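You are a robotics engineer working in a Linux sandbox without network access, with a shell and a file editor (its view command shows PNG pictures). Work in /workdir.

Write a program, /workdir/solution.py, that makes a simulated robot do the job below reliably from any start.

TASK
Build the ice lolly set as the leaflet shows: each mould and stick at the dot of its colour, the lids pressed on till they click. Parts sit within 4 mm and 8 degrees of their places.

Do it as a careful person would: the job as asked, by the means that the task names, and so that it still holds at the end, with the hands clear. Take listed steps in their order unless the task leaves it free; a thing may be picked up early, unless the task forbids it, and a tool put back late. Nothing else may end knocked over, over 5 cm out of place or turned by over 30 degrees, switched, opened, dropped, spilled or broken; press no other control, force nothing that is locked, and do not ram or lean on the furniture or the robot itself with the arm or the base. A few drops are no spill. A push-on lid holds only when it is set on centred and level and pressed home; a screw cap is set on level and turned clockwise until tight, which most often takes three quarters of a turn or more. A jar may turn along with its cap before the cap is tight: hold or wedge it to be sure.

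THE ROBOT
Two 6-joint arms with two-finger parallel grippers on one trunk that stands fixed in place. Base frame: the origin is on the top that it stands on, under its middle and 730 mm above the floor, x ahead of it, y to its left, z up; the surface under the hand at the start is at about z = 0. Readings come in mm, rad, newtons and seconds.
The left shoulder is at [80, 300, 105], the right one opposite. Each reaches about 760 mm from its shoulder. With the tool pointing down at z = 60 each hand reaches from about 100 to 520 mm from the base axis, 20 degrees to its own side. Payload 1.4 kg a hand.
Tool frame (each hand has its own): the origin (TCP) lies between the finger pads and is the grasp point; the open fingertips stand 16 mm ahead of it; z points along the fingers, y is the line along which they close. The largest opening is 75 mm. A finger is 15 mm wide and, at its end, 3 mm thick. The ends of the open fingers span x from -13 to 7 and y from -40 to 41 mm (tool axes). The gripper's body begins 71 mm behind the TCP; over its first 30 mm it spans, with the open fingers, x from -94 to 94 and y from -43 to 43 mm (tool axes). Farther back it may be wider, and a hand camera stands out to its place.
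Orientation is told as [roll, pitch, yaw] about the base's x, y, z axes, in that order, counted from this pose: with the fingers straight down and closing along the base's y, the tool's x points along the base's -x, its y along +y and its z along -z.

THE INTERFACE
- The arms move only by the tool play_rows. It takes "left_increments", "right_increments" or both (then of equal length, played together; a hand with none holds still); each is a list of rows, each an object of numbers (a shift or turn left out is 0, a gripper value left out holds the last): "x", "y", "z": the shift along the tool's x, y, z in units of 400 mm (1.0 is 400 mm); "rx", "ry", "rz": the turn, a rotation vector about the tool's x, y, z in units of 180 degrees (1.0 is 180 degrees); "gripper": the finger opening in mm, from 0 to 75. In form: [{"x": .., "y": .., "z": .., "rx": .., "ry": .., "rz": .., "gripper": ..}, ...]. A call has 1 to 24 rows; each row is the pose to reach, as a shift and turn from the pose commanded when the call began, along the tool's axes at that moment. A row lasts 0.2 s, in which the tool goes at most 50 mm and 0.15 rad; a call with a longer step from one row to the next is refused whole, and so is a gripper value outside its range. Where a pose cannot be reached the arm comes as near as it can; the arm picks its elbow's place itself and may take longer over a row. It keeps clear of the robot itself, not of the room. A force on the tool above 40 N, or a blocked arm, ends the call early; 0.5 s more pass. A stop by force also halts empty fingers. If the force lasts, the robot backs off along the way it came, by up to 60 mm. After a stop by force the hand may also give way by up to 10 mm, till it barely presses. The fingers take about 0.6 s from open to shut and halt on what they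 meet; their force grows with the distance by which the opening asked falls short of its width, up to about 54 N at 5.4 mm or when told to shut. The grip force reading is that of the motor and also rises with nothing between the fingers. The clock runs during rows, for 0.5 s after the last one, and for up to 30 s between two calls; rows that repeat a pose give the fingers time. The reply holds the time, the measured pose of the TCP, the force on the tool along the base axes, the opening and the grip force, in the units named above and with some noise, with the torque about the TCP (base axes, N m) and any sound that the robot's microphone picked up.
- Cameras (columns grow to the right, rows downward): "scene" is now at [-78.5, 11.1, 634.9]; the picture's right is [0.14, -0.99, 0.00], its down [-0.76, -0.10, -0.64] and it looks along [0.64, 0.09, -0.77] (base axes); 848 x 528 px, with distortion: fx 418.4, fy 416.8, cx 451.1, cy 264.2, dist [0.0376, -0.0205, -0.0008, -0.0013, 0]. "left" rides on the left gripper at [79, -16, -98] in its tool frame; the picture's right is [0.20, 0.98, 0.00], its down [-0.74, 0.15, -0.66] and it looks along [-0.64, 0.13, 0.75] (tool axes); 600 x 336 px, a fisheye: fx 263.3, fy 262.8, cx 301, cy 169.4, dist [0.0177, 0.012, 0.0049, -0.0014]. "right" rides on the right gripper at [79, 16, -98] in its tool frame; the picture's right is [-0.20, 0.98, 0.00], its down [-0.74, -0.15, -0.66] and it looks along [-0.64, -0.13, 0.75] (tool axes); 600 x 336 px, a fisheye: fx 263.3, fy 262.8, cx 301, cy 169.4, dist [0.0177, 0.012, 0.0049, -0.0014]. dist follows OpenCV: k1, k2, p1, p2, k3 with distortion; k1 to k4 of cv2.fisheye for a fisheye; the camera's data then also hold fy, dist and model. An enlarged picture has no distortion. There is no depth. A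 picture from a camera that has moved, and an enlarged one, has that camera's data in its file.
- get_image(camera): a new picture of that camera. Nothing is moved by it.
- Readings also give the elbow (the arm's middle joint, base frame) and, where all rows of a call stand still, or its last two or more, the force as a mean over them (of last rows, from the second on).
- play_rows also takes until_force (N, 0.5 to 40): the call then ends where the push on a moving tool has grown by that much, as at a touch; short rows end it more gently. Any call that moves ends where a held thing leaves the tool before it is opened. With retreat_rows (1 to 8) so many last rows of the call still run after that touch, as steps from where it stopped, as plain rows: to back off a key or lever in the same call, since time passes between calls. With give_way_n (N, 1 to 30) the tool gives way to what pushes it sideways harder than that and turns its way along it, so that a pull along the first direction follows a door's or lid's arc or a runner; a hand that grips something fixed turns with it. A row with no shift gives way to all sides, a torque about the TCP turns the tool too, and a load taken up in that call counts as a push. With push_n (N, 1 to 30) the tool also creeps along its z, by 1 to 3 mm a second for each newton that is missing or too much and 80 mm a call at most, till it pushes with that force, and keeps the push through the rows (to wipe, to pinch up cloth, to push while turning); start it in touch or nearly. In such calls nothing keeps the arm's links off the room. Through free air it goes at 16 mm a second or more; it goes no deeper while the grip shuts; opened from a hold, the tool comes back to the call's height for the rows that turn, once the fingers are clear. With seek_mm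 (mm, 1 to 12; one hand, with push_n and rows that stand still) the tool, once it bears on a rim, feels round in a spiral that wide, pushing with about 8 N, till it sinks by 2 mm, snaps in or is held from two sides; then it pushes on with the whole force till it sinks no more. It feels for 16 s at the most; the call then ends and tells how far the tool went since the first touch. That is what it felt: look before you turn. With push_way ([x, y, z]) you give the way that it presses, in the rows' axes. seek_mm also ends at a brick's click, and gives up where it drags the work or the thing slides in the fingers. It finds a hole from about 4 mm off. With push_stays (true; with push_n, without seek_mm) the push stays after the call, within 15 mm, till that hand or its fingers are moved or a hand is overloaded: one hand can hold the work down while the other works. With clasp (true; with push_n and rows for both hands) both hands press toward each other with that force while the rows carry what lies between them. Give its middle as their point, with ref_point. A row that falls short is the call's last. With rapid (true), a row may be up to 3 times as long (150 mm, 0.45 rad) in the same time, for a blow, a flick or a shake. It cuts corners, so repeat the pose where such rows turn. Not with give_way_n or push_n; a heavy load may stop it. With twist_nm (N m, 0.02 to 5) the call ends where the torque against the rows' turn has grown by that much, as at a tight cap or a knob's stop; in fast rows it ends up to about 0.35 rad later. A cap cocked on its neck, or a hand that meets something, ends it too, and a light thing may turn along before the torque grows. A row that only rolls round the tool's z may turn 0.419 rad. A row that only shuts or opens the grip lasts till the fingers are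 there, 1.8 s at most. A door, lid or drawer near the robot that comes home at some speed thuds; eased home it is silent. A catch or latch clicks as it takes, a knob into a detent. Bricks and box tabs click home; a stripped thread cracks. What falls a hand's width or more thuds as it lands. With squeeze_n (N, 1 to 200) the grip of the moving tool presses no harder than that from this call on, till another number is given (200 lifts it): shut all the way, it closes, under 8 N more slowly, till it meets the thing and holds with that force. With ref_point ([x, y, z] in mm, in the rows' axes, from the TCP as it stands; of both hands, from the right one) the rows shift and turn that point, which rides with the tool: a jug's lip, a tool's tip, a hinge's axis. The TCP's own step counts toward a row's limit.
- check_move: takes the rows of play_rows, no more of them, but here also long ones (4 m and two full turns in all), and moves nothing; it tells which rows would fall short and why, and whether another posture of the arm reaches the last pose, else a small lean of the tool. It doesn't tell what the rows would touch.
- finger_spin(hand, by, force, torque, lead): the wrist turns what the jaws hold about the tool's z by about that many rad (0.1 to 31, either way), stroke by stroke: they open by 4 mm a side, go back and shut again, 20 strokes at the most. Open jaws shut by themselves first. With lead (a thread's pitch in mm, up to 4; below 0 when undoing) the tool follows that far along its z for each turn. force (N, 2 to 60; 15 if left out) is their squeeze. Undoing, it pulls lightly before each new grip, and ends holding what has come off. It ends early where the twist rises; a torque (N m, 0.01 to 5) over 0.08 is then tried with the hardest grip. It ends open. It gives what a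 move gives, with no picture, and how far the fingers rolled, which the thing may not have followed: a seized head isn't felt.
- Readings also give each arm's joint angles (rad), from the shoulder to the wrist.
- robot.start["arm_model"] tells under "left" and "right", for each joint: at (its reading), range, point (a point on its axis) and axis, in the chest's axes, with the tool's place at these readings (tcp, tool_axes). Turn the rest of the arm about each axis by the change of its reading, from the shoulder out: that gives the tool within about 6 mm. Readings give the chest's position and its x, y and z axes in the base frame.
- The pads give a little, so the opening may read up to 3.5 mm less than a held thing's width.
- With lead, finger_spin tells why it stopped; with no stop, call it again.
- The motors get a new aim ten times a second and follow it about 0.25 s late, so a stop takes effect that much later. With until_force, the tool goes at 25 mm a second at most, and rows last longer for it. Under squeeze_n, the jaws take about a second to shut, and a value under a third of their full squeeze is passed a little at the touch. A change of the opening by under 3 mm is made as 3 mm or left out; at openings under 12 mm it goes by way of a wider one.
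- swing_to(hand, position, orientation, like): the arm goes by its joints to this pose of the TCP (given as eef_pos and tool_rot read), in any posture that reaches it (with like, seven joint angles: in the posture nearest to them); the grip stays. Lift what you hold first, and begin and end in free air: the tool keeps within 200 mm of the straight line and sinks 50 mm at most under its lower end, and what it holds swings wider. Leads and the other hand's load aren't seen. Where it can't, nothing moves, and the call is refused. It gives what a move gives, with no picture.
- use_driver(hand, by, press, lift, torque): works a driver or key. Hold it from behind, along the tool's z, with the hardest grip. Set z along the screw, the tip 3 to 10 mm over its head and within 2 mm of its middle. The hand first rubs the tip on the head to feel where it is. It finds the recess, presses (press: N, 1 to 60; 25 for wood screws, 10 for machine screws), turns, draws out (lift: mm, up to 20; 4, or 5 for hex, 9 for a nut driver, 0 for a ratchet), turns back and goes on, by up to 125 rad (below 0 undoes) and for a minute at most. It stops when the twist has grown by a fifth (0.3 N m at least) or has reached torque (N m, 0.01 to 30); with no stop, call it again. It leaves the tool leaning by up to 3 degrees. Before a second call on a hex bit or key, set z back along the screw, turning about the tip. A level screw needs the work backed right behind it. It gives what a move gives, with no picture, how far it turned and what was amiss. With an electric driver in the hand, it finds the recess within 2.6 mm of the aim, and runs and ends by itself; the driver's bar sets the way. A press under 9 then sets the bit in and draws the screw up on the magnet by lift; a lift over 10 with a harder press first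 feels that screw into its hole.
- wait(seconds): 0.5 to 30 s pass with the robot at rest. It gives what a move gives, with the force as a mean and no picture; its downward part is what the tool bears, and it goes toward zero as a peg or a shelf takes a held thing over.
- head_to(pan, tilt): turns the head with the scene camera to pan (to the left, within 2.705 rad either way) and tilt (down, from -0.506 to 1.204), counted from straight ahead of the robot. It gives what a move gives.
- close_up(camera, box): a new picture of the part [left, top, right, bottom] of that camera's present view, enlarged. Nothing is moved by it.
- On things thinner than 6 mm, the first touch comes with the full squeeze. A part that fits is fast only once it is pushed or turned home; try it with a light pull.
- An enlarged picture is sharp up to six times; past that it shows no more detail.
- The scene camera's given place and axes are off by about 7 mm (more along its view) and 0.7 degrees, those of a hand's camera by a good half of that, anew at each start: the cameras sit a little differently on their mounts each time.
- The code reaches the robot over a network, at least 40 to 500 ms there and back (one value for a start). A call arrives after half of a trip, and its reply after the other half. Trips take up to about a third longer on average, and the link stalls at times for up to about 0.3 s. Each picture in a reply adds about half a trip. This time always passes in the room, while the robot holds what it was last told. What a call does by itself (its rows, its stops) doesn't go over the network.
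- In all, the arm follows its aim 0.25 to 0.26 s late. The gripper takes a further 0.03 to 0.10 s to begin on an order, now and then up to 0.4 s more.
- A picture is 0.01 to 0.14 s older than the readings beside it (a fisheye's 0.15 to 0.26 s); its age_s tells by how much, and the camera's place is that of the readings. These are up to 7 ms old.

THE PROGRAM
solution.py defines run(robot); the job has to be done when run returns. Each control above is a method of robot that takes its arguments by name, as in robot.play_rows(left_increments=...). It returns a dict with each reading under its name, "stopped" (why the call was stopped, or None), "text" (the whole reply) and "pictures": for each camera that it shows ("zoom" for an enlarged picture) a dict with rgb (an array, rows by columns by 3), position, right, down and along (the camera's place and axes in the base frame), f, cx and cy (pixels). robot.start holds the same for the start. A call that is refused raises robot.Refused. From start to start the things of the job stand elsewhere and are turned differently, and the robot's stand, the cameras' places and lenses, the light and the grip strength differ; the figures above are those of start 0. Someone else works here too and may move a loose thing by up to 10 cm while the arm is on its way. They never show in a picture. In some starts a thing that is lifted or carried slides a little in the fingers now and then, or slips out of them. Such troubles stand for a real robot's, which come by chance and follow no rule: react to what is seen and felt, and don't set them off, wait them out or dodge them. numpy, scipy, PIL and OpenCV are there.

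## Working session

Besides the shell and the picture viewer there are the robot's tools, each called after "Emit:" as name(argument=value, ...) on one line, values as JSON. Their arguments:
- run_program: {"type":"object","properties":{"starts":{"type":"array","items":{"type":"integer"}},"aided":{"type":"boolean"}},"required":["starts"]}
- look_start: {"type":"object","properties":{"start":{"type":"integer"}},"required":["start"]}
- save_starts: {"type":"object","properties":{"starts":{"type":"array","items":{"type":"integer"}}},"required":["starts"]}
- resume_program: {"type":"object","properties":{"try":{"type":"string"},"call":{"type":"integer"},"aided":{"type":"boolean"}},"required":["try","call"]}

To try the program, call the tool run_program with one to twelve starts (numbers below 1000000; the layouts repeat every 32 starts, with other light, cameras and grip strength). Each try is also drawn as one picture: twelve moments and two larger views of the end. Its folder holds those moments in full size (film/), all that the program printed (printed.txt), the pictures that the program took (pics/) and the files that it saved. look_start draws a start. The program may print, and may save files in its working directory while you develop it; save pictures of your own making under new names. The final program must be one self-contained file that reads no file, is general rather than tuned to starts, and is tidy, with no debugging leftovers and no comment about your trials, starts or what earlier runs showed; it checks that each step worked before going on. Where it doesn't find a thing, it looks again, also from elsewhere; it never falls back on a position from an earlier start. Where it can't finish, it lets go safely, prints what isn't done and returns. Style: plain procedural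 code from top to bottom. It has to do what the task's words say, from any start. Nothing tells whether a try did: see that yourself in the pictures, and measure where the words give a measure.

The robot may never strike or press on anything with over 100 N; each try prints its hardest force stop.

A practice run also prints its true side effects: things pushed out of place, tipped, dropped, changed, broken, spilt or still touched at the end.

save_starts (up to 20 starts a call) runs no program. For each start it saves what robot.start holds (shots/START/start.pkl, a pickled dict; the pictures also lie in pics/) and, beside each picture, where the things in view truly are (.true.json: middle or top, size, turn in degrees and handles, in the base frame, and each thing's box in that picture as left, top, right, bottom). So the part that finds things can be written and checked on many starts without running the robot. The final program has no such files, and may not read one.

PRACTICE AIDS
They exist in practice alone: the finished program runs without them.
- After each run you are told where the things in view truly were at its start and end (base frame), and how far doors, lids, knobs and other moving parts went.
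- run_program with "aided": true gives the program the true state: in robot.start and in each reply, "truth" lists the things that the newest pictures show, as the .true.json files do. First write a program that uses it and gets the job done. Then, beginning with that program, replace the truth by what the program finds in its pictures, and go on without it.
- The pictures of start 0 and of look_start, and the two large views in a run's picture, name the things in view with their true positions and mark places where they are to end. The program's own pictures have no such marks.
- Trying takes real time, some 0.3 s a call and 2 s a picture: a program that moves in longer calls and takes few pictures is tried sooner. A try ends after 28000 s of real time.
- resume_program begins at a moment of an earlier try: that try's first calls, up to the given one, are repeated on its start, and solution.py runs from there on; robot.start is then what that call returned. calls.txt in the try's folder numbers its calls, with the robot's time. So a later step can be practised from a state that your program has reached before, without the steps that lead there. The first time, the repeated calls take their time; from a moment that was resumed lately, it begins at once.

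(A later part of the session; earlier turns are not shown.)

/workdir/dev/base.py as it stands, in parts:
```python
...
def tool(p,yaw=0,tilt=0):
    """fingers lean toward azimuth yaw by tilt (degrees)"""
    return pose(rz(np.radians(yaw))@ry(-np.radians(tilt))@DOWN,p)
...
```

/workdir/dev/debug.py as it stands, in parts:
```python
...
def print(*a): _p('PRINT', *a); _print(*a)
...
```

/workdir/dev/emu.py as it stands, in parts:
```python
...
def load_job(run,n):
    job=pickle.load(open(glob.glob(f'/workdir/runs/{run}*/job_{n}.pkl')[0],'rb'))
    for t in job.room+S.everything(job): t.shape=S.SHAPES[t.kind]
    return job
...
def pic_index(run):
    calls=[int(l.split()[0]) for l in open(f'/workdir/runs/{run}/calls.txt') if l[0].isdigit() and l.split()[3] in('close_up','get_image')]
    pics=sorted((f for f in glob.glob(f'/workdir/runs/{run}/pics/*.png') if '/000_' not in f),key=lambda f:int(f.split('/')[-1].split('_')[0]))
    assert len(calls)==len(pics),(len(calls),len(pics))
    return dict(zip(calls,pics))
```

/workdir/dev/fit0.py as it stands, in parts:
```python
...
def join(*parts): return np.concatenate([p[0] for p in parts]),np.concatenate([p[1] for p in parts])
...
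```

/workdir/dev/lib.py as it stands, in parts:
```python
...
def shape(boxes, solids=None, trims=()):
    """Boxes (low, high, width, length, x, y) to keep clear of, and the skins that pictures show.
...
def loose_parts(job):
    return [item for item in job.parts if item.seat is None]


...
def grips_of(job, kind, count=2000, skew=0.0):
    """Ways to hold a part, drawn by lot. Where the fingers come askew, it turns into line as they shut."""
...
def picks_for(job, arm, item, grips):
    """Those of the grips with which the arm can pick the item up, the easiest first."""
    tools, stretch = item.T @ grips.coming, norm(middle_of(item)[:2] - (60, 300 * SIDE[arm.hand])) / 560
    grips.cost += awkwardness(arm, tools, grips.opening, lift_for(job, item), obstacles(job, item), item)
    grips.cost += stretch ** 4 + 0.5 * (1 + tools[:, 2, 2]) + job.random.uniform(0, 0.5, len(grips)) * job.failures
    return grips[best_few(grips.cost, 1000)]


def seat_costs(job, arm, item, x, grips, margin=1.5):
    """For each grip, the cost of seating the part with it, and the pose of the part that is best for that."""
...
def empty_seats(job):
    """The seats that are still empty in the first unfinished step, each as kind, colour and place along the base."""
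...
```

```bash
cd /workdir; cat dev/emu.py; cat > dev/z1.py <<'EOF'
from emu import *
import glob
for run in sys.argv[1:]:
    d=glob.glob(f'/workdir/runs/{run}*')[0]
    ns=sorted(int(f.split('_')[-1][:-4]) for f in glob.glob(d+'/job_*.pkl'))
    for n in ns:
        job=load_job(f'{d}/job_{n}.pkl')
        if S.empty_seats(job) and S.empty_seats(job)[0][0]=='stick': break
    print(run,n,'base',job.base.T[:2,3])
    for kind,c,x in S.empty_seats(job):
        item=[t for t in S.loose_parts(job) if (t.kind,t.colour)==(kind,c)][0]
        out=[]
        for arm in job.arms.values():
            picks=S.picks_for(job,arm,item,S.grips_of(job,'stick',6000))
            costs=picks.cost+S.seat_costs(job,arm,item,x,picks)[0]
            for w in (24,10):
                cc=np.where(picks.width==w,costs,np.inf)
                if len(cc) and np.isfinite(cc.min()):
                    k=cc.argmin(); out.append(f'{arm.hand[0]}{w}: {cc[k]:.1f} (pick {picks.cost[k]:.1f}) t{np.degrees(np.arccos(-picks.tool[k][2,2])):.0f}')
        print('  ',c,item.T[:2,3],x,' | '.join(out))
EOF
cd dev; python3 z1.py 044_start69 044_start78 044_start80 044_start81 044_start83 044_start71 044_start76
```

```text
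import pickle,numpy as np,cv2,sys,time,os,json
os.system('cat /workdir/src/p*.py > /workdir/dev/lib.py') if not os.environ.get('NOBUILD') else 0
import lib as S, mont
np.set_printoptions(precision=1,suppress=True,linewidth=170)
class Emu:
    def __init__(s,run):
        s.L=pickle.load(open(run+'/log.pkl','rb')); s.start=s.L[0]['start']; s.wide=s.L[1]['pic']; s.tiles=[l['pic'] for l in s.L[4:]]; s.n=0
    def get_image(s,camera): return dict(pictures={camera:s.wide})
    def close_up(s,camera,box):
        s.n+=1; v=S.Record(lens=s.wide,T=np.eye(4)); r=S.sight_line(v,np.array([box[:2],box[2:]],float)); r=r[:,:2]/r[:,2:]
        f=min(848/(r[1,0]-r[0,0]),527/(r[1,1]-r[0,1])); c=np.array([424,263.5])-f*r.mean(0)
        u,w=np.meshgrid(np.arange(848.),np.arange(527.)); P=np.stack([(u-c[0])/f,(w-c[1])/f,u*0+1],-1)
        uv=S.project(v,P).astype(np.float32); out=ref=cv2.remap(s.wide['rgb'],uv[...,0],uv[...,1],cv2.INTER_CUBIC); best=np.zeros(u.shape)
        for t in s.tiles:
            uv=S.project(S.Record(lens=t),P).astype(np.float32); m=np.minimum(np.minimum(uv[...,0],846-uv[...,0]),np.minimum(uv[...,1],525-uv[...,1]))
            if (m>best).any():
                im=cv2.remap(t['rgb'],uv[...,0],uv[...,1],cv2.INTER_CUBIC); g=ref[m>0].mean()/im[m>0].mean()
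                out=np.where((m>best)[...,None],np.clip(im*g,0,255),out); best=np.maximum(m,best)
        return dict(pictures=dict(zoom=dict({k:s.wide[k] for k in('position','right','down','along')},rgb=out.astype(np.uint8),f=f,cx=c[0],cy=c[1])))
def newjob(e):
    job=S.Record(robot=e,arms={h:S.new_arm(e.start,h) for h in S.SIDE},white={},lenses={},scene_mount=np.eye(4),parts=[],fixtures=[],room=[S.thing('table',T=np.eye(4)),S.thing('trunk',T=np.eye(4))])
    for h,a in job.arms.items(): S.note_tool(a,S.read_tool(e.L[1]['r'],h))
    return job
def overlay(view,things,scale=1,scene=None):
    im=cv2.resize((255*np.clip(view.image/np.percentile(view.image,99.5),0,1)**.75).astype(np.uint8)[...,::-1],None,fx=scale,fy=scale,interpolation=cv2.INTER_CUBIC)
    for t in things:
        if len(t.shape.edges): P=S.edge_points(view,t,[x for x in scene or things if x.kind not in('wall','table','trunk')],3).uv
        else:
            for o in S.outlines(view,t) if t.kind not in('wall','table','trunk') else []: cv2.polylines(im,[np.int32(o*scale)],True,(255,255,0),1)
            P=S.pixels(view,S.carry(t.T,np.outer(np.arange(-600,600,10),S.Y))) if t.kind=='wall' else []
        for u,v in P: cv2.circle(im,(int(((u+.5)*scale-.5)*16),int(((v+.5)*scale-.5)*16)),10,(0,0,255),-1,cv2.LINE_AA,4)
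    return im
def tilt(t): return np.degrees(np.arccos(np.clip(t.T[2,2],-1,1)))
def say(t): return f"{t.colour} {t.kind} {S.middle_of(t)} yaw {np.degrees(S.heading(t.T[:3,1]))-90:.0f} tilt {tilt(t):.0f} m {getattr(t,'match',0):.2f} seen {getattr(t,'seen',0):.0f}"
import glob
def load_look(run,n):
    pre,pics,who=pickle.load(open(glob.glob(f'/workdir/runs/{run}*/dbg/{n:04d}.pkl')[0],'rb'))
    job,hand,points,targets,freedoms,a=pickle.loads(pre)
    for t in job.room+S.everything(job): t.shape=S.SHAPES[t.kind]
    it=iter(pics); job.robot=S.Record(close_up=lambda **k:dict(pictures=next(it)),get_image=lambda **k:dict(pictures=next(it)))
    return job,job.arms[hand],points,targets,freedoms,a
def read_pic(f):
    p=json.load(open(f[:-3]+'json')); p={k:(np.array(v) if isinstance(v,list) else v) for k,v in p.items()}; p['rgb']=cv2.imread(f)[...,::-1].copy(); return p
def load_job(run,n):
    job=pickle.load(open(glob.glob(f'/workdir/runs/{run}*/job_{n}.pkl')[0],'rb'))
    for t in job.room+S.everything(job): t.shape=S.SHAPES[t.kind]
    return job
def why_not(job,item,hand,skew=S.UPRIGHT,top=12):
    arm=job.arms[hand]; g=S.grips_of(item.kind); tools=item.T@g.tools@skew
    ang=S.link_angles(arm,tools); room=S.joint_room(ang-arm.zero); rows=[]
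    ok=np.flatnonzero((room>0.04)&(tools[:,2,2]<=0))
    obs=S.obstacles(job,item)
    for k in ok:
        parts=S.arm_parts(arm,arm.fix@S.link_poses(ang[k],hand),g.widths[k]+S.SPARE)[:5]
        G=np.array([[S.clearance(S.balls_of(p),[o]) for o in obs]+[4*S.clearance(S.balls_of(p),[item])-2] for p in parts])
        i,j=np.unravel_index(G.argmin(),G.shape)
        rows.append((G.min(),f"{parts[i].kind} vs {(obs+[item])[j].colour} {(obs+[item])[j].kind}",g.widths[k],g.tools[k][:3,3],np.round(tools[k][:3,2],2),np.round(ang[k],2),G.min(1)))
    rows.sort(key=lambda r:-r[0])
    print(len(ok),'reachable')
    for r in rows[:top]: print(f'{r[0]:.1f}',*r[1:])
def pic_index(run):
    calls=[int(l.split()[0]) for l in open(f'/workdir/runs/{run}/calls.txt') if l[0].isdigit() and l.split()[3] in('close_up','get_image')]
    pics=sorted((f for f in glob.glob(f'/workdir/runs/{run}/pics/*.png') if '/000_' not in f),key=lambda f:int(f.split('/')[-1].split('_')[0]))
    assert len(calls)==len(pics),(len(calls),len(pics))
    return dict(zip(calls,pics))Traceback (most recent call last):
  File "/workdir/dev/z1.py", line 7, in <module>
    job=load_job(f'{d}/job_{n}.pkl')
TypeError: load_job() missing 1 required positional argument: 'n'
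```

```bash
cd /workdir/dev; sed -i "s|load_job(f'{d}/job_{n}.pkl')|load_job(run,n)|" z1.py; python3 z1.py 044_start69 044_start78 044_start80 044_start81 044_start83 044_start71 044_start76
```

```text
044_start69 592 base [371.3 -22.8]
   purple [276.8 290.3] 60 r10: 3.8 (pick 2.4) t60
   yellow [384.8 289.5] 20 l24: 1.8 (pick 0.7) t43 | l10: 4.6 (pick 2.0) t30 | r10: 5.4 (pick 3.3) t75
   red [492.8 288.6] -20 l24: 2.3 (pick 1.0) t38
   orange [330.8 289.9] -60 l24: 2.0 (pick 0.7) t41 | l10: 2.4 (pick 1.4) t25 | r10: 4.5 (pick 2.8) t68
   green [438.8 289. ] -100 l24: 2.8 (pick 0.8) t37 | r10: 8.2 (pick 5.5) t81
044_start78 589 base [399.3  -6.2]
   purple [287.6 291.9] 60 r10: 3.7 (pick 2.4) t59
   yellow [395.6 292.1] 20 l24: 1.5 (pick 0.6) t37 | l10: 3.9 (pick 1.9) t34 | r10: 5.7 (pick 3.8) t76
   red [503.6 292.3] -20 l24: 1.6 (pick 0.8) t34
   orange [341.6 292. ] -60 l24: 1.4 (pick 0.6) t32 | l10: 2.2 (pick 1.4) t26 | r10: 4.3 (pick 2.8) t65
   green [449.6 292.2] -100 l24: 1.5 (pick 0.7) t34 | l10: 3.1 (pick 1.8) t21 | r10: 7.9 (pick 5.7) t79
044_start80 594 base [343.3  47.3]
   purple [247.7 342.2] 60 l10: 2.4 (pick 1.3) t30 | r10: 4.5 (pick 2.9) t66
   yellow [355.7 341.4] 20 l24: 1.3 (pick 0.6) t28 | l10: 1.8 (pick 1.1) t27 | r10: 7.1 (pick 4.7) t79
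   red [463.7 340.6] -20 l24: 1.5 (pick 0.7) t30 | l10: 2.5 (pick 1.6) t24
   orange [301.7 341.8] -60 l24: 1.7 (pick 0.7) t25 | l10: 1.7 (pick 1.0) t23 | r10: 5.2 (pick 3.2) t70
   green [409.7 341. ] -100 l24: 1.8 (pick 0.6) t31 | l10: 1.8 (pick 1.2) t22 | r10: 9.7 (pick 6.7) t81
044_start81 546 base [380.  10.]
   purple [278.9 294.5] 60 r10: 3.7 (pick 2.5) t57
   yellow [386.9 294.8] 20 l24: 1.7 (pick 0.7) t44
   red [494.9 295.2] -20 l24: 2.1 (pick 1.0) t37
   orange [332.9 294.6] -60 l24: 2.0 (pick 0.7) t40 | l10: 2.9 (pick 1.5) t25 | r10: 4.4 (pick 2.8) t65
   green [440.9 295. ] -100 l24: 3.0 (pick 0.8) t38
044_start83 534 base [417.4  11.3]
   purple [285.6 296.1] 60 r10: 3.7 (pick 2.5) t58
   yellow [393.6 295.5] 20 l24: 1.6 (pick 0.7) t41 | l10: 3.2 (pick 1.8) t37
   red [501.6 295. ] -20 l24: 1.7 (pick 0.9) t36
   orange [339.6 295.8] -60 l24: 1.5 (pick 0.6) t32 | l10: 2.0 (pick 1.2) t27 | r10: 4.3 (pick 2.8) t66
   green [447.6 295.2] -100 l24: 1.5 (pick 0.6) t33 | l10: 2.4 (pick 1.4) t20
044_start71 562 base [415.6   8.8]
   purple [268. 289.] 60 r10: 3.5 (pick 2.3) t57
   yellow [375.9 293.2] 20 l24: 1.8 (pick 0.8) t44 | l10: 4.7 (pick 2.1) t33 | r10: 5.9 (pick 4.0) t73
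   red [483.8 297.4] -20 l24: 2.3 (pick 0.8) t36
   orange [321.9 291.1] -60 l24: 2.0 (pick 0.9) t42 | l10: 2.6 (pick 1.5) t28 | r10: 4.1 (pick 2.7) t62
   green [429.9 295.3] -100 l24: 2.3 (pick 0.7) t37
044_start76 524 base [367.5  16.6]
   purple [275.3 297.6] 60 r10: 3.8 (pick 2.5) t59
   yellow [383.3 298.7] 20 l24: 1.5 (pick 0.6) t36 | l10: 3.7 (pick 1.9) t32
   red [491.3 299.7] -20 l24: 1.7 (pick 0.9) t35
   orange [329.3 298.1] -60 l24: 1.6 (pick 0.6) t34 | l10: 2.4 (pick 1.2) t25 | r10: 5.0 (pick 3.4) t64
   green [437.3 299.2] -100 l24: 1.8 (pick 0.6) t33 | r10: 7.7 (pick 5.5) t77
```

```bash
cd /workdir; sed -n 355,377p runs/044_start78/log.txt | cut -c1-220; cat dev/v.py; python3 dev/v.py 044_start78 597,605,610,614 1 1400
```

```text
[591 612s 619r] PLAN purple stick [287.8 292.2  58. ] yaw 0.0 tilt 0.0 m 0.94/142 x 60 right cost 3.8 skew 0 tilt 61 ['10 [ 0.  -5.9 82. ] [ 0.   0.9 -0.5]'] 
[591 612s 619r]     route left 44 gaps 29 29 80 [ 0.  -0.6  1.2  1.4  0.   0. ]
[592 617s 620r]     route right 85 gaps 78 24 24 [1.1 0.8 1.1 0.3 0.4 0.2]
[595 625s 622r]     settle (3, 2) x 1 z 128.0 left [-0.4  0.  -1.5] 0.3deg F [0.7 2.8 1.3]
[597 625s 624r]   look come_to hand [-1.4  1.3 -3.   0.2 -0.4  0. ] | [-0.4 -0.8  0.4  0.   0.1 -0.2] | stick 0.87/260
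[598 626s 624r]     settle (1.5, 3) x 1 z 115.3 left [ 1.3 -0.1  1.5] 0.4deg F [1.8 4.2 2.2]
[601 629s 625r]     settle (1.1, 4) x 3 z 91.3 left [ 0.9 -0.1 -1. ] 0.1deg F [-1.7 -3.7 -0.5]
[602 630s 625r]     fingers 0 45 -> 9.1 49.5
[605 632s 627r]   look see_held hand [-1.3 -0.8 -0.9  0.  -0.3 -0. ] | [-1.1  0.8  0.8  4.   0.1  1.8] | stick 0.93/341
[605 632s 627r]     route right 48 gaps 15 15 23 [ 0.8 -0.1  1.9  0.4 -0.5 -0.3]
[608 637s 631r]   stand [-0.2  0.2 -0.  -0.  -0.  -0.1] 0.26
[610 637s 633r]   look aim hand [-0.4  0.5 -0.2  0.   0.  -0.2] | [ 0.1  0.1 -0.3  0.7  0.4  0.8] [ 0.2  0.1 -0.   0.  -0.   0. ] | stick 0.83/256 base 0.17/19 deck 0.95/425 mould 0.71/19 mould 0.91/19 lid 0.94/155 lid 0
[611 639s 633r]     settle (2, 2) x 1 z 192.7 left [0.1 1.3 2.3] 0.5deg F [2.1 2.5 1.1]
[612 640s 633r]     settle (1.2, 3) x 1 z 183.7 left [-0.3  0.4  0.9] 0.1deg F [1.8 1.6 1.4]
[614 640s 635r]   look aim hand [ 0.3 -0.5 -1.3 -0.2 -0.2 -0.1] | [ 0.2  0.2 -0.7  0.9 -1.3  0.3] [-0.  -0.2  0.   0.  -0.   0. ] | stick 0.87/228 base 0.15/62 deck 0.96/444 mould 0.57/41 mould 0.82/36 lid 0.93/149 lid 0
[617 642s 637r]     settle (0.9, 7) x 3 z 180.5 left [-0.3  0.  -0.9] 0.1deg F [-0.1  0.  -0.5]
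[619 644s 637r]     settle (1.2, 2) x 2 z 163.0 left [-0.9 -0.8 -3.2] 0.6deg F [1.  0.7 2.8]
[621 647s 639r]     settle (1.2, 2) x 2 z 125.0 left [-19.4  -7.3 -36.8] 6.7deg F [-4.  -3.5  8.1]
[623 650s 641r]     press 4 moved [ 0.5 -1.3  1. ] high -0.7 clicks 5
[625 654s 643r]     press 8 moved [ -6.2  -3.5 -18.5] high -20.0 clicks 5
[627 659s 649r]     press 13 moved [-0.7  1.  -7.1] high -27.3 clicks 5
[630 662s 653r]   look aim hand [-0.  -1.5  0.  -0.   0.  -0.1] | [-1.3 -0.2 -0.1  0.1  2.5 -0.2] [ 0.  -0.5 -0.   0.   0.  -0.1] | stick 0.47/229 base 0.25/12 deck 0.94/413 mould 0.33/16 mould 0.96/22 lid 0.10/153 lid 0
[630 662s 654r] FAILED purple stick [403.9 -68.3 163.3] yaw -85.6 tilt 2.7 m 0.47/229 off [ 2.2  0.  78.3]
import sys,glob,cv2,mont
d=glob.glob(f'/workdir/runs/{sys.argv[1]}*')[0]
f=[glob.glob(f'{d}/dbg/{int(n):04d}_*.jpg')[0] for n in sys.argv[2].split(',')]
mont.mont([cv2.imread(x) for x in f],int(sys.argv[3]) if len(sys.argv)>3 else 2,'/workdir/tmp/a.png',int(sys.argv[4]) if len(sys.argv)>4 else 950,[x.split('/')[-1] for x in f])
```

View /workdir/tmp/a.png

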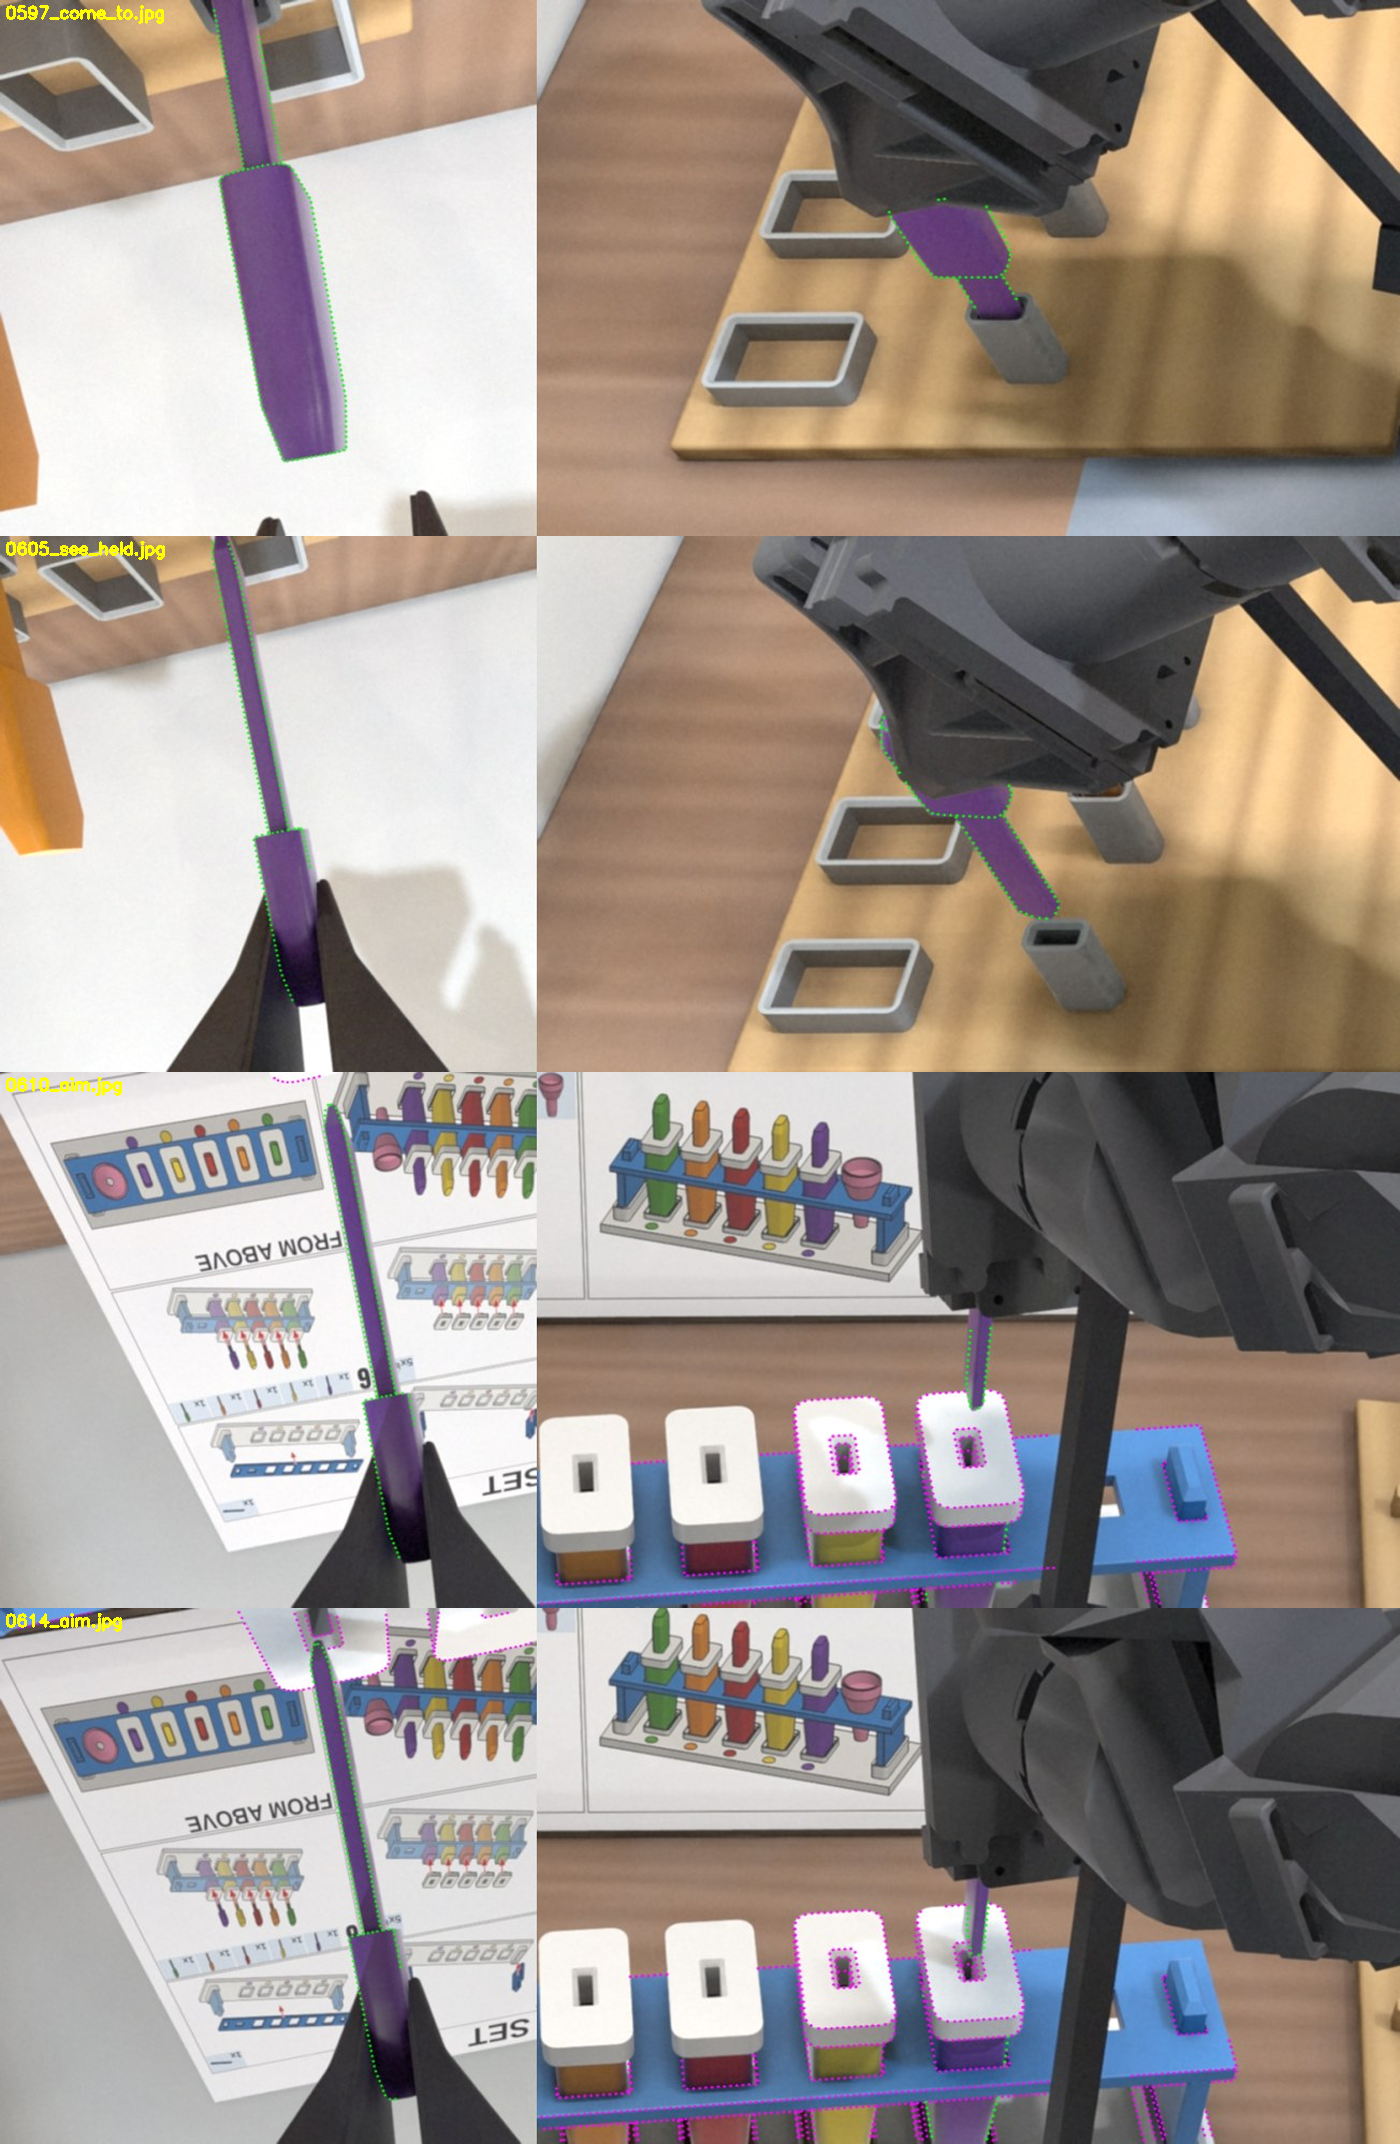

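```bash
cd /workdir/dev; cat > z2.py <<'EOF'
from emu import *
ix=pic_index('044_start78')
ims=[]
for n in (596,604,609,613):
    im=cv2.imread(ix[n]); print(n,im.shape)
    ims.append(cv2.resize(im,None,fx=900/im.shape[0],fy=900/im.shape[0],interpolation=cv2.INTER_CUBIC))
ims=[im[:,int(im.shape[1]*.33):int(im.shape[1]*.72)] for im in ims]
cv2.imwrite('/workdir/tmp/a.png',np.hstack(ims))
EOF
python3 z2.py; cat ../src/p4*.py
```

```text
596 (600, 600, 3)
604 (600, 600, 3)
609 (600, 600, 3)
613 (600, 600, 3)
# ---------------------------------------------------------------- pictures

# For each colour: the middle and half width of its hues, and its least and greatest saturation.
COLOURS = {"red": (4, 12, 0.58, 2), "orange": (28.5, 8.5, 0.68, 2), "yellow": (47, 9.5, 0.62, 2),
           "green": (97, 30, 0.42, 2), "purple": (275, 27, 0.33, 2), "blue": (215, 14, 0.38, 2),
           "pink": (337, 22, 0.22, 0.7)}
LOLLIES = ["purple", "yellow", "red", "orange", "green"]


def likeness(image, colour, pale=False):
    """For each pixel, from 0 to 1, how much it is of this colour; with pale, also where gloss washes it out."""
    hue, saturation, value = np.moveaxis(cv2.cvtColor(image, cv2.COLOR_RGB2HSV), -1, 0)
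    if colour == "grey" or colour == "white" and pale:
        return np.clip((0.38 - saturation) / 0.15, 0, 1) * np.clip(value / 0.15 - 1, 0, 1)
    if colour == "white":
        return np.clip((0.28 - saturation) / 0.18, 0, 1) * np.clip(value - 0.05, 0, 1)
    middle, width, least, most = COLOURS[colour]
    off = np.abs((hue - middle + 180) % 360 - 180)
    rich = saturation / (least + 0.15) if pale else (saturation - least) / 0.1 + 0.5
    return (np.clip((width - off) / (6 if pale else 3) + 0.5 + 0.3 * pale, 0, 1) * np.clip(rich, 0, 1)
            * np.clip((most - saturation) / 0.1 + 0.5, 0, 1) * np.clip((value - 0.03) / 0.05, 0, 1))


def project(view, points):
    """The pixels of points that are given in the camera's axes."""
    lens, k = view.lens, view.lens.get("dist")
    if lens.get("model") == "fisheye":
        out = np.hypot(points[..., 0], points[..., 1]) + 1e-9
        angle = np.minimum(np.arctan2(out, points[..., 2]), 1.8)
        scale = angle * np.polyval(np.r_[k[::-1], 1], angle ** 2) / out
        x, y = points[..., 0] * scale, points[..., 1] * scale
    else:
        depth = np.maximum(points[..., 2], 1.0)
        x, y = points[..., 0] / depth, points[..., 1] / depth
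        if k is not None:
            r2 = np.minimum(x * x + y * y, 2.5)
            scale = 1 + k[0] * r2 + k[1] * r2 ** 2 + k[4] * r2 ** 3
            x, y = (x * scale + 2 * k[2] * x * y + k[3] * (r2 + 2 * x * x),
                    y * scale + 2 * k[3] * x * y + k[2] * (r2 + 2 * y * y))
    return np.stack([lens["f"] * x + lens["cx"], lens.get("fy", lens["f"]) * y + lens["cy"]], -1)


def pixels(view, points):
    return project(view, carry(inv(view.T), points))


def in_picture(view, uv, border=4):
    rows, columns = view.image.shape[:2]
    return (uv >= border).all(-1) & (uv[..., 0] < columns - border) & (uv[..., 1] < rows - border)


def colours_at(view, uv):
    uv = uv.astype(np.float32)
    return cv2.remap(view.image, uv[..., 0], uv[..., 1], cv2.INTER_LINEAR, borderMode=cv2.BORDER_REPLICATE)


def sight_line(view, uv):
    """The direction in which the camera sees a pixel, or each of many."""
    flat = np.zeros(np.shape(uv))
    for _ in range(8):
        angle = norm(flat, axis=-1, keepdims=True) * (view.lens.get("model") == "fisheye")
        ray = np.concatenate([flat * np.sinc(angle / np.pi), np.cos(angle)], -1)
        flat = flat + (uv - project(view, ray)) / view.lens["f"]
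    return unit(ray) @ view.T[:3, :3].T


def at_height(view, uv, z):
    ray = sight_line(view, uv)
    return view.T[:3, 3] + ray * (z - view.T[2, 3]) / np.minimum(ray[..., 2:], -0.05)


def pixels_per_mm(view, point):
    return view.lens["f"] / norm(point - view.T[:3, 3])


def new_view(job, camera, picture):
    """A picture with its colour cast taken out, and where its camera truly was."""
    image = cv2.GaussianBlur(picture["rgb"].astype(np.float32), (0, 0), 0.8)
    if camera not in job.white:
        darkest = image.min(2)
        job.white[camera] = image[darkest > np.percentile(darkest, 97)].mean(0)
    view = Record(camera=camera, lens={k: v for k, v in picture.items() if k != "rgb"}, image=image / job.white[camera])
    if camera == "scene":
        view.T = job.scene_T = camera_pose(picture) @ job.scene_mount
    else:
        arm = job.arms[camera]
        note_tool(arm, camera_pose(picture) @ inv(arm.told_mount))
        view.T = arm.T @ arm.mount
    view.robot = [part for arm in job.arms.values() for part in parts_now(arm)[:3 if arm.hand == camera else 6]]
    job.lenses.setdefault(camera, view)
    return view


def wide_view(job, camera):
    return new_view(job, camera, job.robot.get_image(camera=camera)["pictures"][camera])


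def close_view(job, camera, points, border=6):
    """An enlarged picture of the part of the camera's view that holds these points."""
    whole = job.lenses[camera]
    T = job.scene_T if camera == "scene" else job.arms[camera].T @ job.arms[camera].mount
    uv = project(whole, carry(inv(T), points))
    size = np.array(whole.image.shape[1::-1])
    low, high = np.clip(uv.min(0) - border, 0, size), np.clip(uv.max(0) + border, 0, size)
    half = np.maximum((high - low) / 2, size / 11 if camera == "scene" else 36)
    middle = np.clip((low + high) / 2, half, size - half)
    box = [int(round(v)) for v in (*(middle - half), *(middle + half))]
    return new_view(job, camera, job.robot.close_up(camera=camera, box=box)["pictures"]["zoom"])


# ---------------------------------------------------------------- fitting shapes to pictures

def behind(view, points, things, slack=0.3):
    """Which points (in the camera's axes) lie behind one of the things."""
    out = np.zeros(len(points), bool)
    far = norm(points, axis=1)
    rays = (points / far[:, None]).astype(np.float32)
    to_camera = inv(view.T)
    for item in things:
        M = to_camera @ item.T
        middle = carry(M, item.shape.middle)
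        along = rays @ middle
        near = np.flatnonzero(~out & (middle @ middle - along ** 2 < item.shape.radius ** 2)
                              & (far > along - item.shape.radius))
        if len(near):
            a, b, c = np.moveaxis(carry(M, item.shape.faces), 1, 0)
            planes = np.array([np.cross(a, b), np.cross(b, c), np.cross(c, a)])
            volume = (planes[0] * c).sum(1)
            facing = volume < -1e-6
            sides = rays[near] @ planes[:, facing].transpose(0, 2, 1).astype(np.float32)
            inside = (sides <= 0).all(0) & (sides.sum(0) * (far[near, None] - slack) < volume[facing])
            out[near] = inside.any(1)
    return out


def edge_points(view, item, scene, spacing):
    """Points along the edges of the item that this view shows, with their normals in the picture.

    At a border (1) the item's colour ends along the normal, or begins (-1).
    """
    M = inv(view.T) @ item.T
    edges = item.shape.edges
    start, end = carry(M, edges[:, 0]), carry(M, edges[:, 1])
    left, right = edges[:, 2] @ M[:3, :3].T, edges[:, 3] @ M[:3, :3].T
    left_seen, right_seen = (left * start).sum(1) < 0, (right * start).sum(1) < 0
    convex = (np.cross(left, right) * (end - start)).sum(1) > -1e-6
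    outline = (left_seen != right_seen) & convex
    crease = left_seen & right_seen & ((left * right).sum(1) < 0.8)
    length = np.minimum(norm(project(view, end) - project(view, start), axis=1), 1500)
    count = np.where((outline | crease) & (start[:, 2] > 15) & (end[:, 2] > 15), length / spacing + 0.6, 0).astype(int)
    k = np.repeat(np.arange(len(edges)), count)
    share = (np.arange(len(k)) - np.repeat(np.cumsum(count) - count, count) + 0.5) / count[k]
    points = start[k] + (end - start)[k] * share[:, None]
    keep = in_picture(view, project(view, points)) & (carry(inv(M), points)[:, 2] > item.sunk)
    points, k = points[keep], k[keep]
    keep = ~behind(view, points + 0.05 * (left + right)[k], [item] + [s for s in scene if s is not item] + view.robot)
    points, k = points[keep], k[keep]
    uv = project(view, points)
    way = unit(end - start)[k] * np.where(left_seen[k], 1, -1)[:, None]
    along = unit(project(view, points + 0.01 * way) - uv)
    normal = np.stack([-along[:, 1], along[:, 0]], 1)
    slope = np.stack([((project(view, points + 0.01 * axis) - uv) * normal).sum(1) for axis in (X, Y, Z)], 1) / 0.01
    beyond = 20 * (points + 2.5 * slope / (slope ** 2).sum(1, keepdims=True))
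    alike = behind(view, beyond, [item] + [s for s in scene if s.colour == item.colour and s is not item])
    outline, lighter = outline[k] & ~alike, np.where(crease[k], (right - left)[k] @ view.T[2, :3], 0)
    border = outline * 1.0
    if item.colour == "white":     # only its upper faces look white
        upper = np.where(left_seen[:, None], left, right)[k] @ view.T[2, :3] > 0.3
        border = border * upper - np.sign(lighter) * (np.abs(lighter) > 0.7) * convex[k]
    return Record(points=carry(view.T, points), uv=uv, along=along, normal=normal, slope=slope @ view.T[:3, :3].T,
                  outline=outline, lighter=lighter, border=border)


def seek_edges(view, found, colour, reach, rough):
    """For each edge point: how far along its normal the picture shows that edge, and how surely."""
    steps = np.arange(-int(2.5 * reach) - 6, int(2.5 * reach) + 7)
    across = found.uv[:, None] + steps[:, None] * found.normal[:, None]
    line = sum(colours_at(view, across + side * found.along[:, None]) for side in (-1.5, 0, 1.5)) / 3
    white = colour == "white"
    own = likeness(line, colour, pale=not (white and rough))
    inner, outer = (own[:, :-6] + own[:, 1:-5]) / 2, (own[:, 6:] + own[:, 5:-1]) / 2
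    ending = (inner - outer) * found.border[:, None]
    if rough:
        change = np.maximum(ending, 0) + 0.3 * (own[:, 2:-4] - own[:, 4:-2]) * found.border[:, None]
        sure = np.clip(2.5 * ending - 0.3, 0, 1)
    else:
        step = line[:, 4:-2] - line[:, 2:-4]
        change = norm(step, axis=2)
        wrong_way = step.sum(2) * found.lighter[:, None] * (np.abs(found.lighter[:, None]) > 0.25) < 0
        within = np.minimum(inner, outer) * np.where(wrong_way, 0.3 if white else 0.2, 0.7)
        bounding = inner * (1 - 0.45 * outer) if white else np.clip(0.28 + 1.5 * (inner - outer), 0, 1)
        fitting = np.where(found.outline[:, None], bounding, within)
        sure = fitting * np.clip(change / (norm(line[:, 3:-3], axis=2) + 0.15) / 0.07 - 0.25, 0, 1)
    before, here, after = change[:, :-2], change[:, 1:-1], change[:, 2:]
    place = steps[4:-4] + np.clip(0.5 * (before - after) / np.minimum(before - 2 * here + after, -1e-9), -1, 1)
    sure = sure[:, 1:-1] * ((here > before) & (here >= after))
    best = (sure * np.sqrt(np.abs(here)) * np.exp(-0.5 * (place / reach) ** 2)).argmax(1)
    rows = np.arange(len(best))
    return place[rows, best], sure[rows, best]


def freedom(members, frame, doubt):
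    """Things and views that may move as one, along the axes of frame, by about doubt."""
    return Record(members=members, frame=frame.copy(), doubt=np.array(doubt, float), moved=np.zeros(6))


def fit(views, targets, freedoms, scene, reaches=(2, 1.2, 0.7, 0.4, 0.3), rough=()):
    """Moves the freedoms' members till the targets' edges lie on those of the views.

    Each round looks as far as its reach (mm); the rough rounds come first and go by colour alone.
    Each target gets the length of its outline in view (seen), the share of it that was found (match),
    and the length of all its edges found less that of the outline missed (support).
    """
    # Besides, the outlines in each view may all lie a little too far in or out.
    weight = np.concatenate([f.doubt for f in freedoms] + [np.full(len(views), 0.4)]) ** -2
    for number, reach in enumerate(tuple(rough) + tuple(reaches)):
        rows, tally = [(np.zeros((0, len(weight))),) + (np.zeros(0),) * 5], []
        for view in views:
            for item in targets:
                scale = pixels_per_mm(view, middle_of(item))
                spacing = np.clip(scale * item.shape.radius / 16, 3, 9) * (1.5 if number < len(rough) else 1)
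                found = edge_points(view, item, scene, spacing)
                if len(found.uv) < 4:
                    continue
                window = np.clip(reach * scale, 1.0, 60)
                miss, sure = seek_edges(view, found, item.colour, window, number < len(rough))
                slopes = []
                for f in freedoms:
                    sign = any(m is item for m in f.members) - any(m is view for m in f.members)
                    lever = np.cross(found.points - f.frame[:3, 3], found.slope)
                    slopes += [sign * found.slope @ f.frame[:3, :3], sign * lever @ f.frame[:3, :3]]
                slopes += [found.border[:, None] * (other is view) for other in views]
                noise = (0.4 ** 2 + (0.08 * scale) ** 2 + (0.4 * window) ** 2) * 20 / spacing
                rows.append((np.hstack(slopes), miss, sure, *np.outer([noise, window, 0.8 + 0.3 * scale], miss * 0 + 1)))
                tally.append((item, found.outline | (found.border != 0), spacing / scale))
        slopes, miss, sure, noise, window, tolerance = (np.concatenate(column) for column in zip(*rows))
        moved, step = np.concatenate([f.moved for f in freedoms] + [np.zeros(len(views))]), np.zeros(len(weight))
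        for _ in range(5):
            trust = sure / noise / (1 + ((miss - slopes @ step) / window) ** 2) ** 2
            knowledge = slopes.T @ (slopes * trust[:, None])
            step = np.linalg.solve(knowledge + np.diag(weight), slopes.T @ (trust * miss) - weight * moved)
        for k, f in enumerate(freedoms):
            f.moved = f.moved + step[6 * k:6 * k + 6]
            motion = nudge(f.frame, step[6 * k:6 * k + 6])
            f.frame = motion @ f.frame
            for member in f.members:
                member.T = motion @ member.T
    hit, first = (np.abs(miss - slopes @ step) < tolerance) * np.clip(5 * sure - 0.75, 0, 1), 0
    for item in targets:
        item.match = item.seen = item.support = 0.0
    for item, outline, length in tally:
        own, first = hit[first:first + len(outline)], first + len(outline)
        item.match += length * (outline * own).sum()
        item.seen += length * outline.sum()
        item.support += length * (own.sum() - (outline * (1 - own)).sum())
    for item in targets:
        item.match /= max(item.seen, 10)
```

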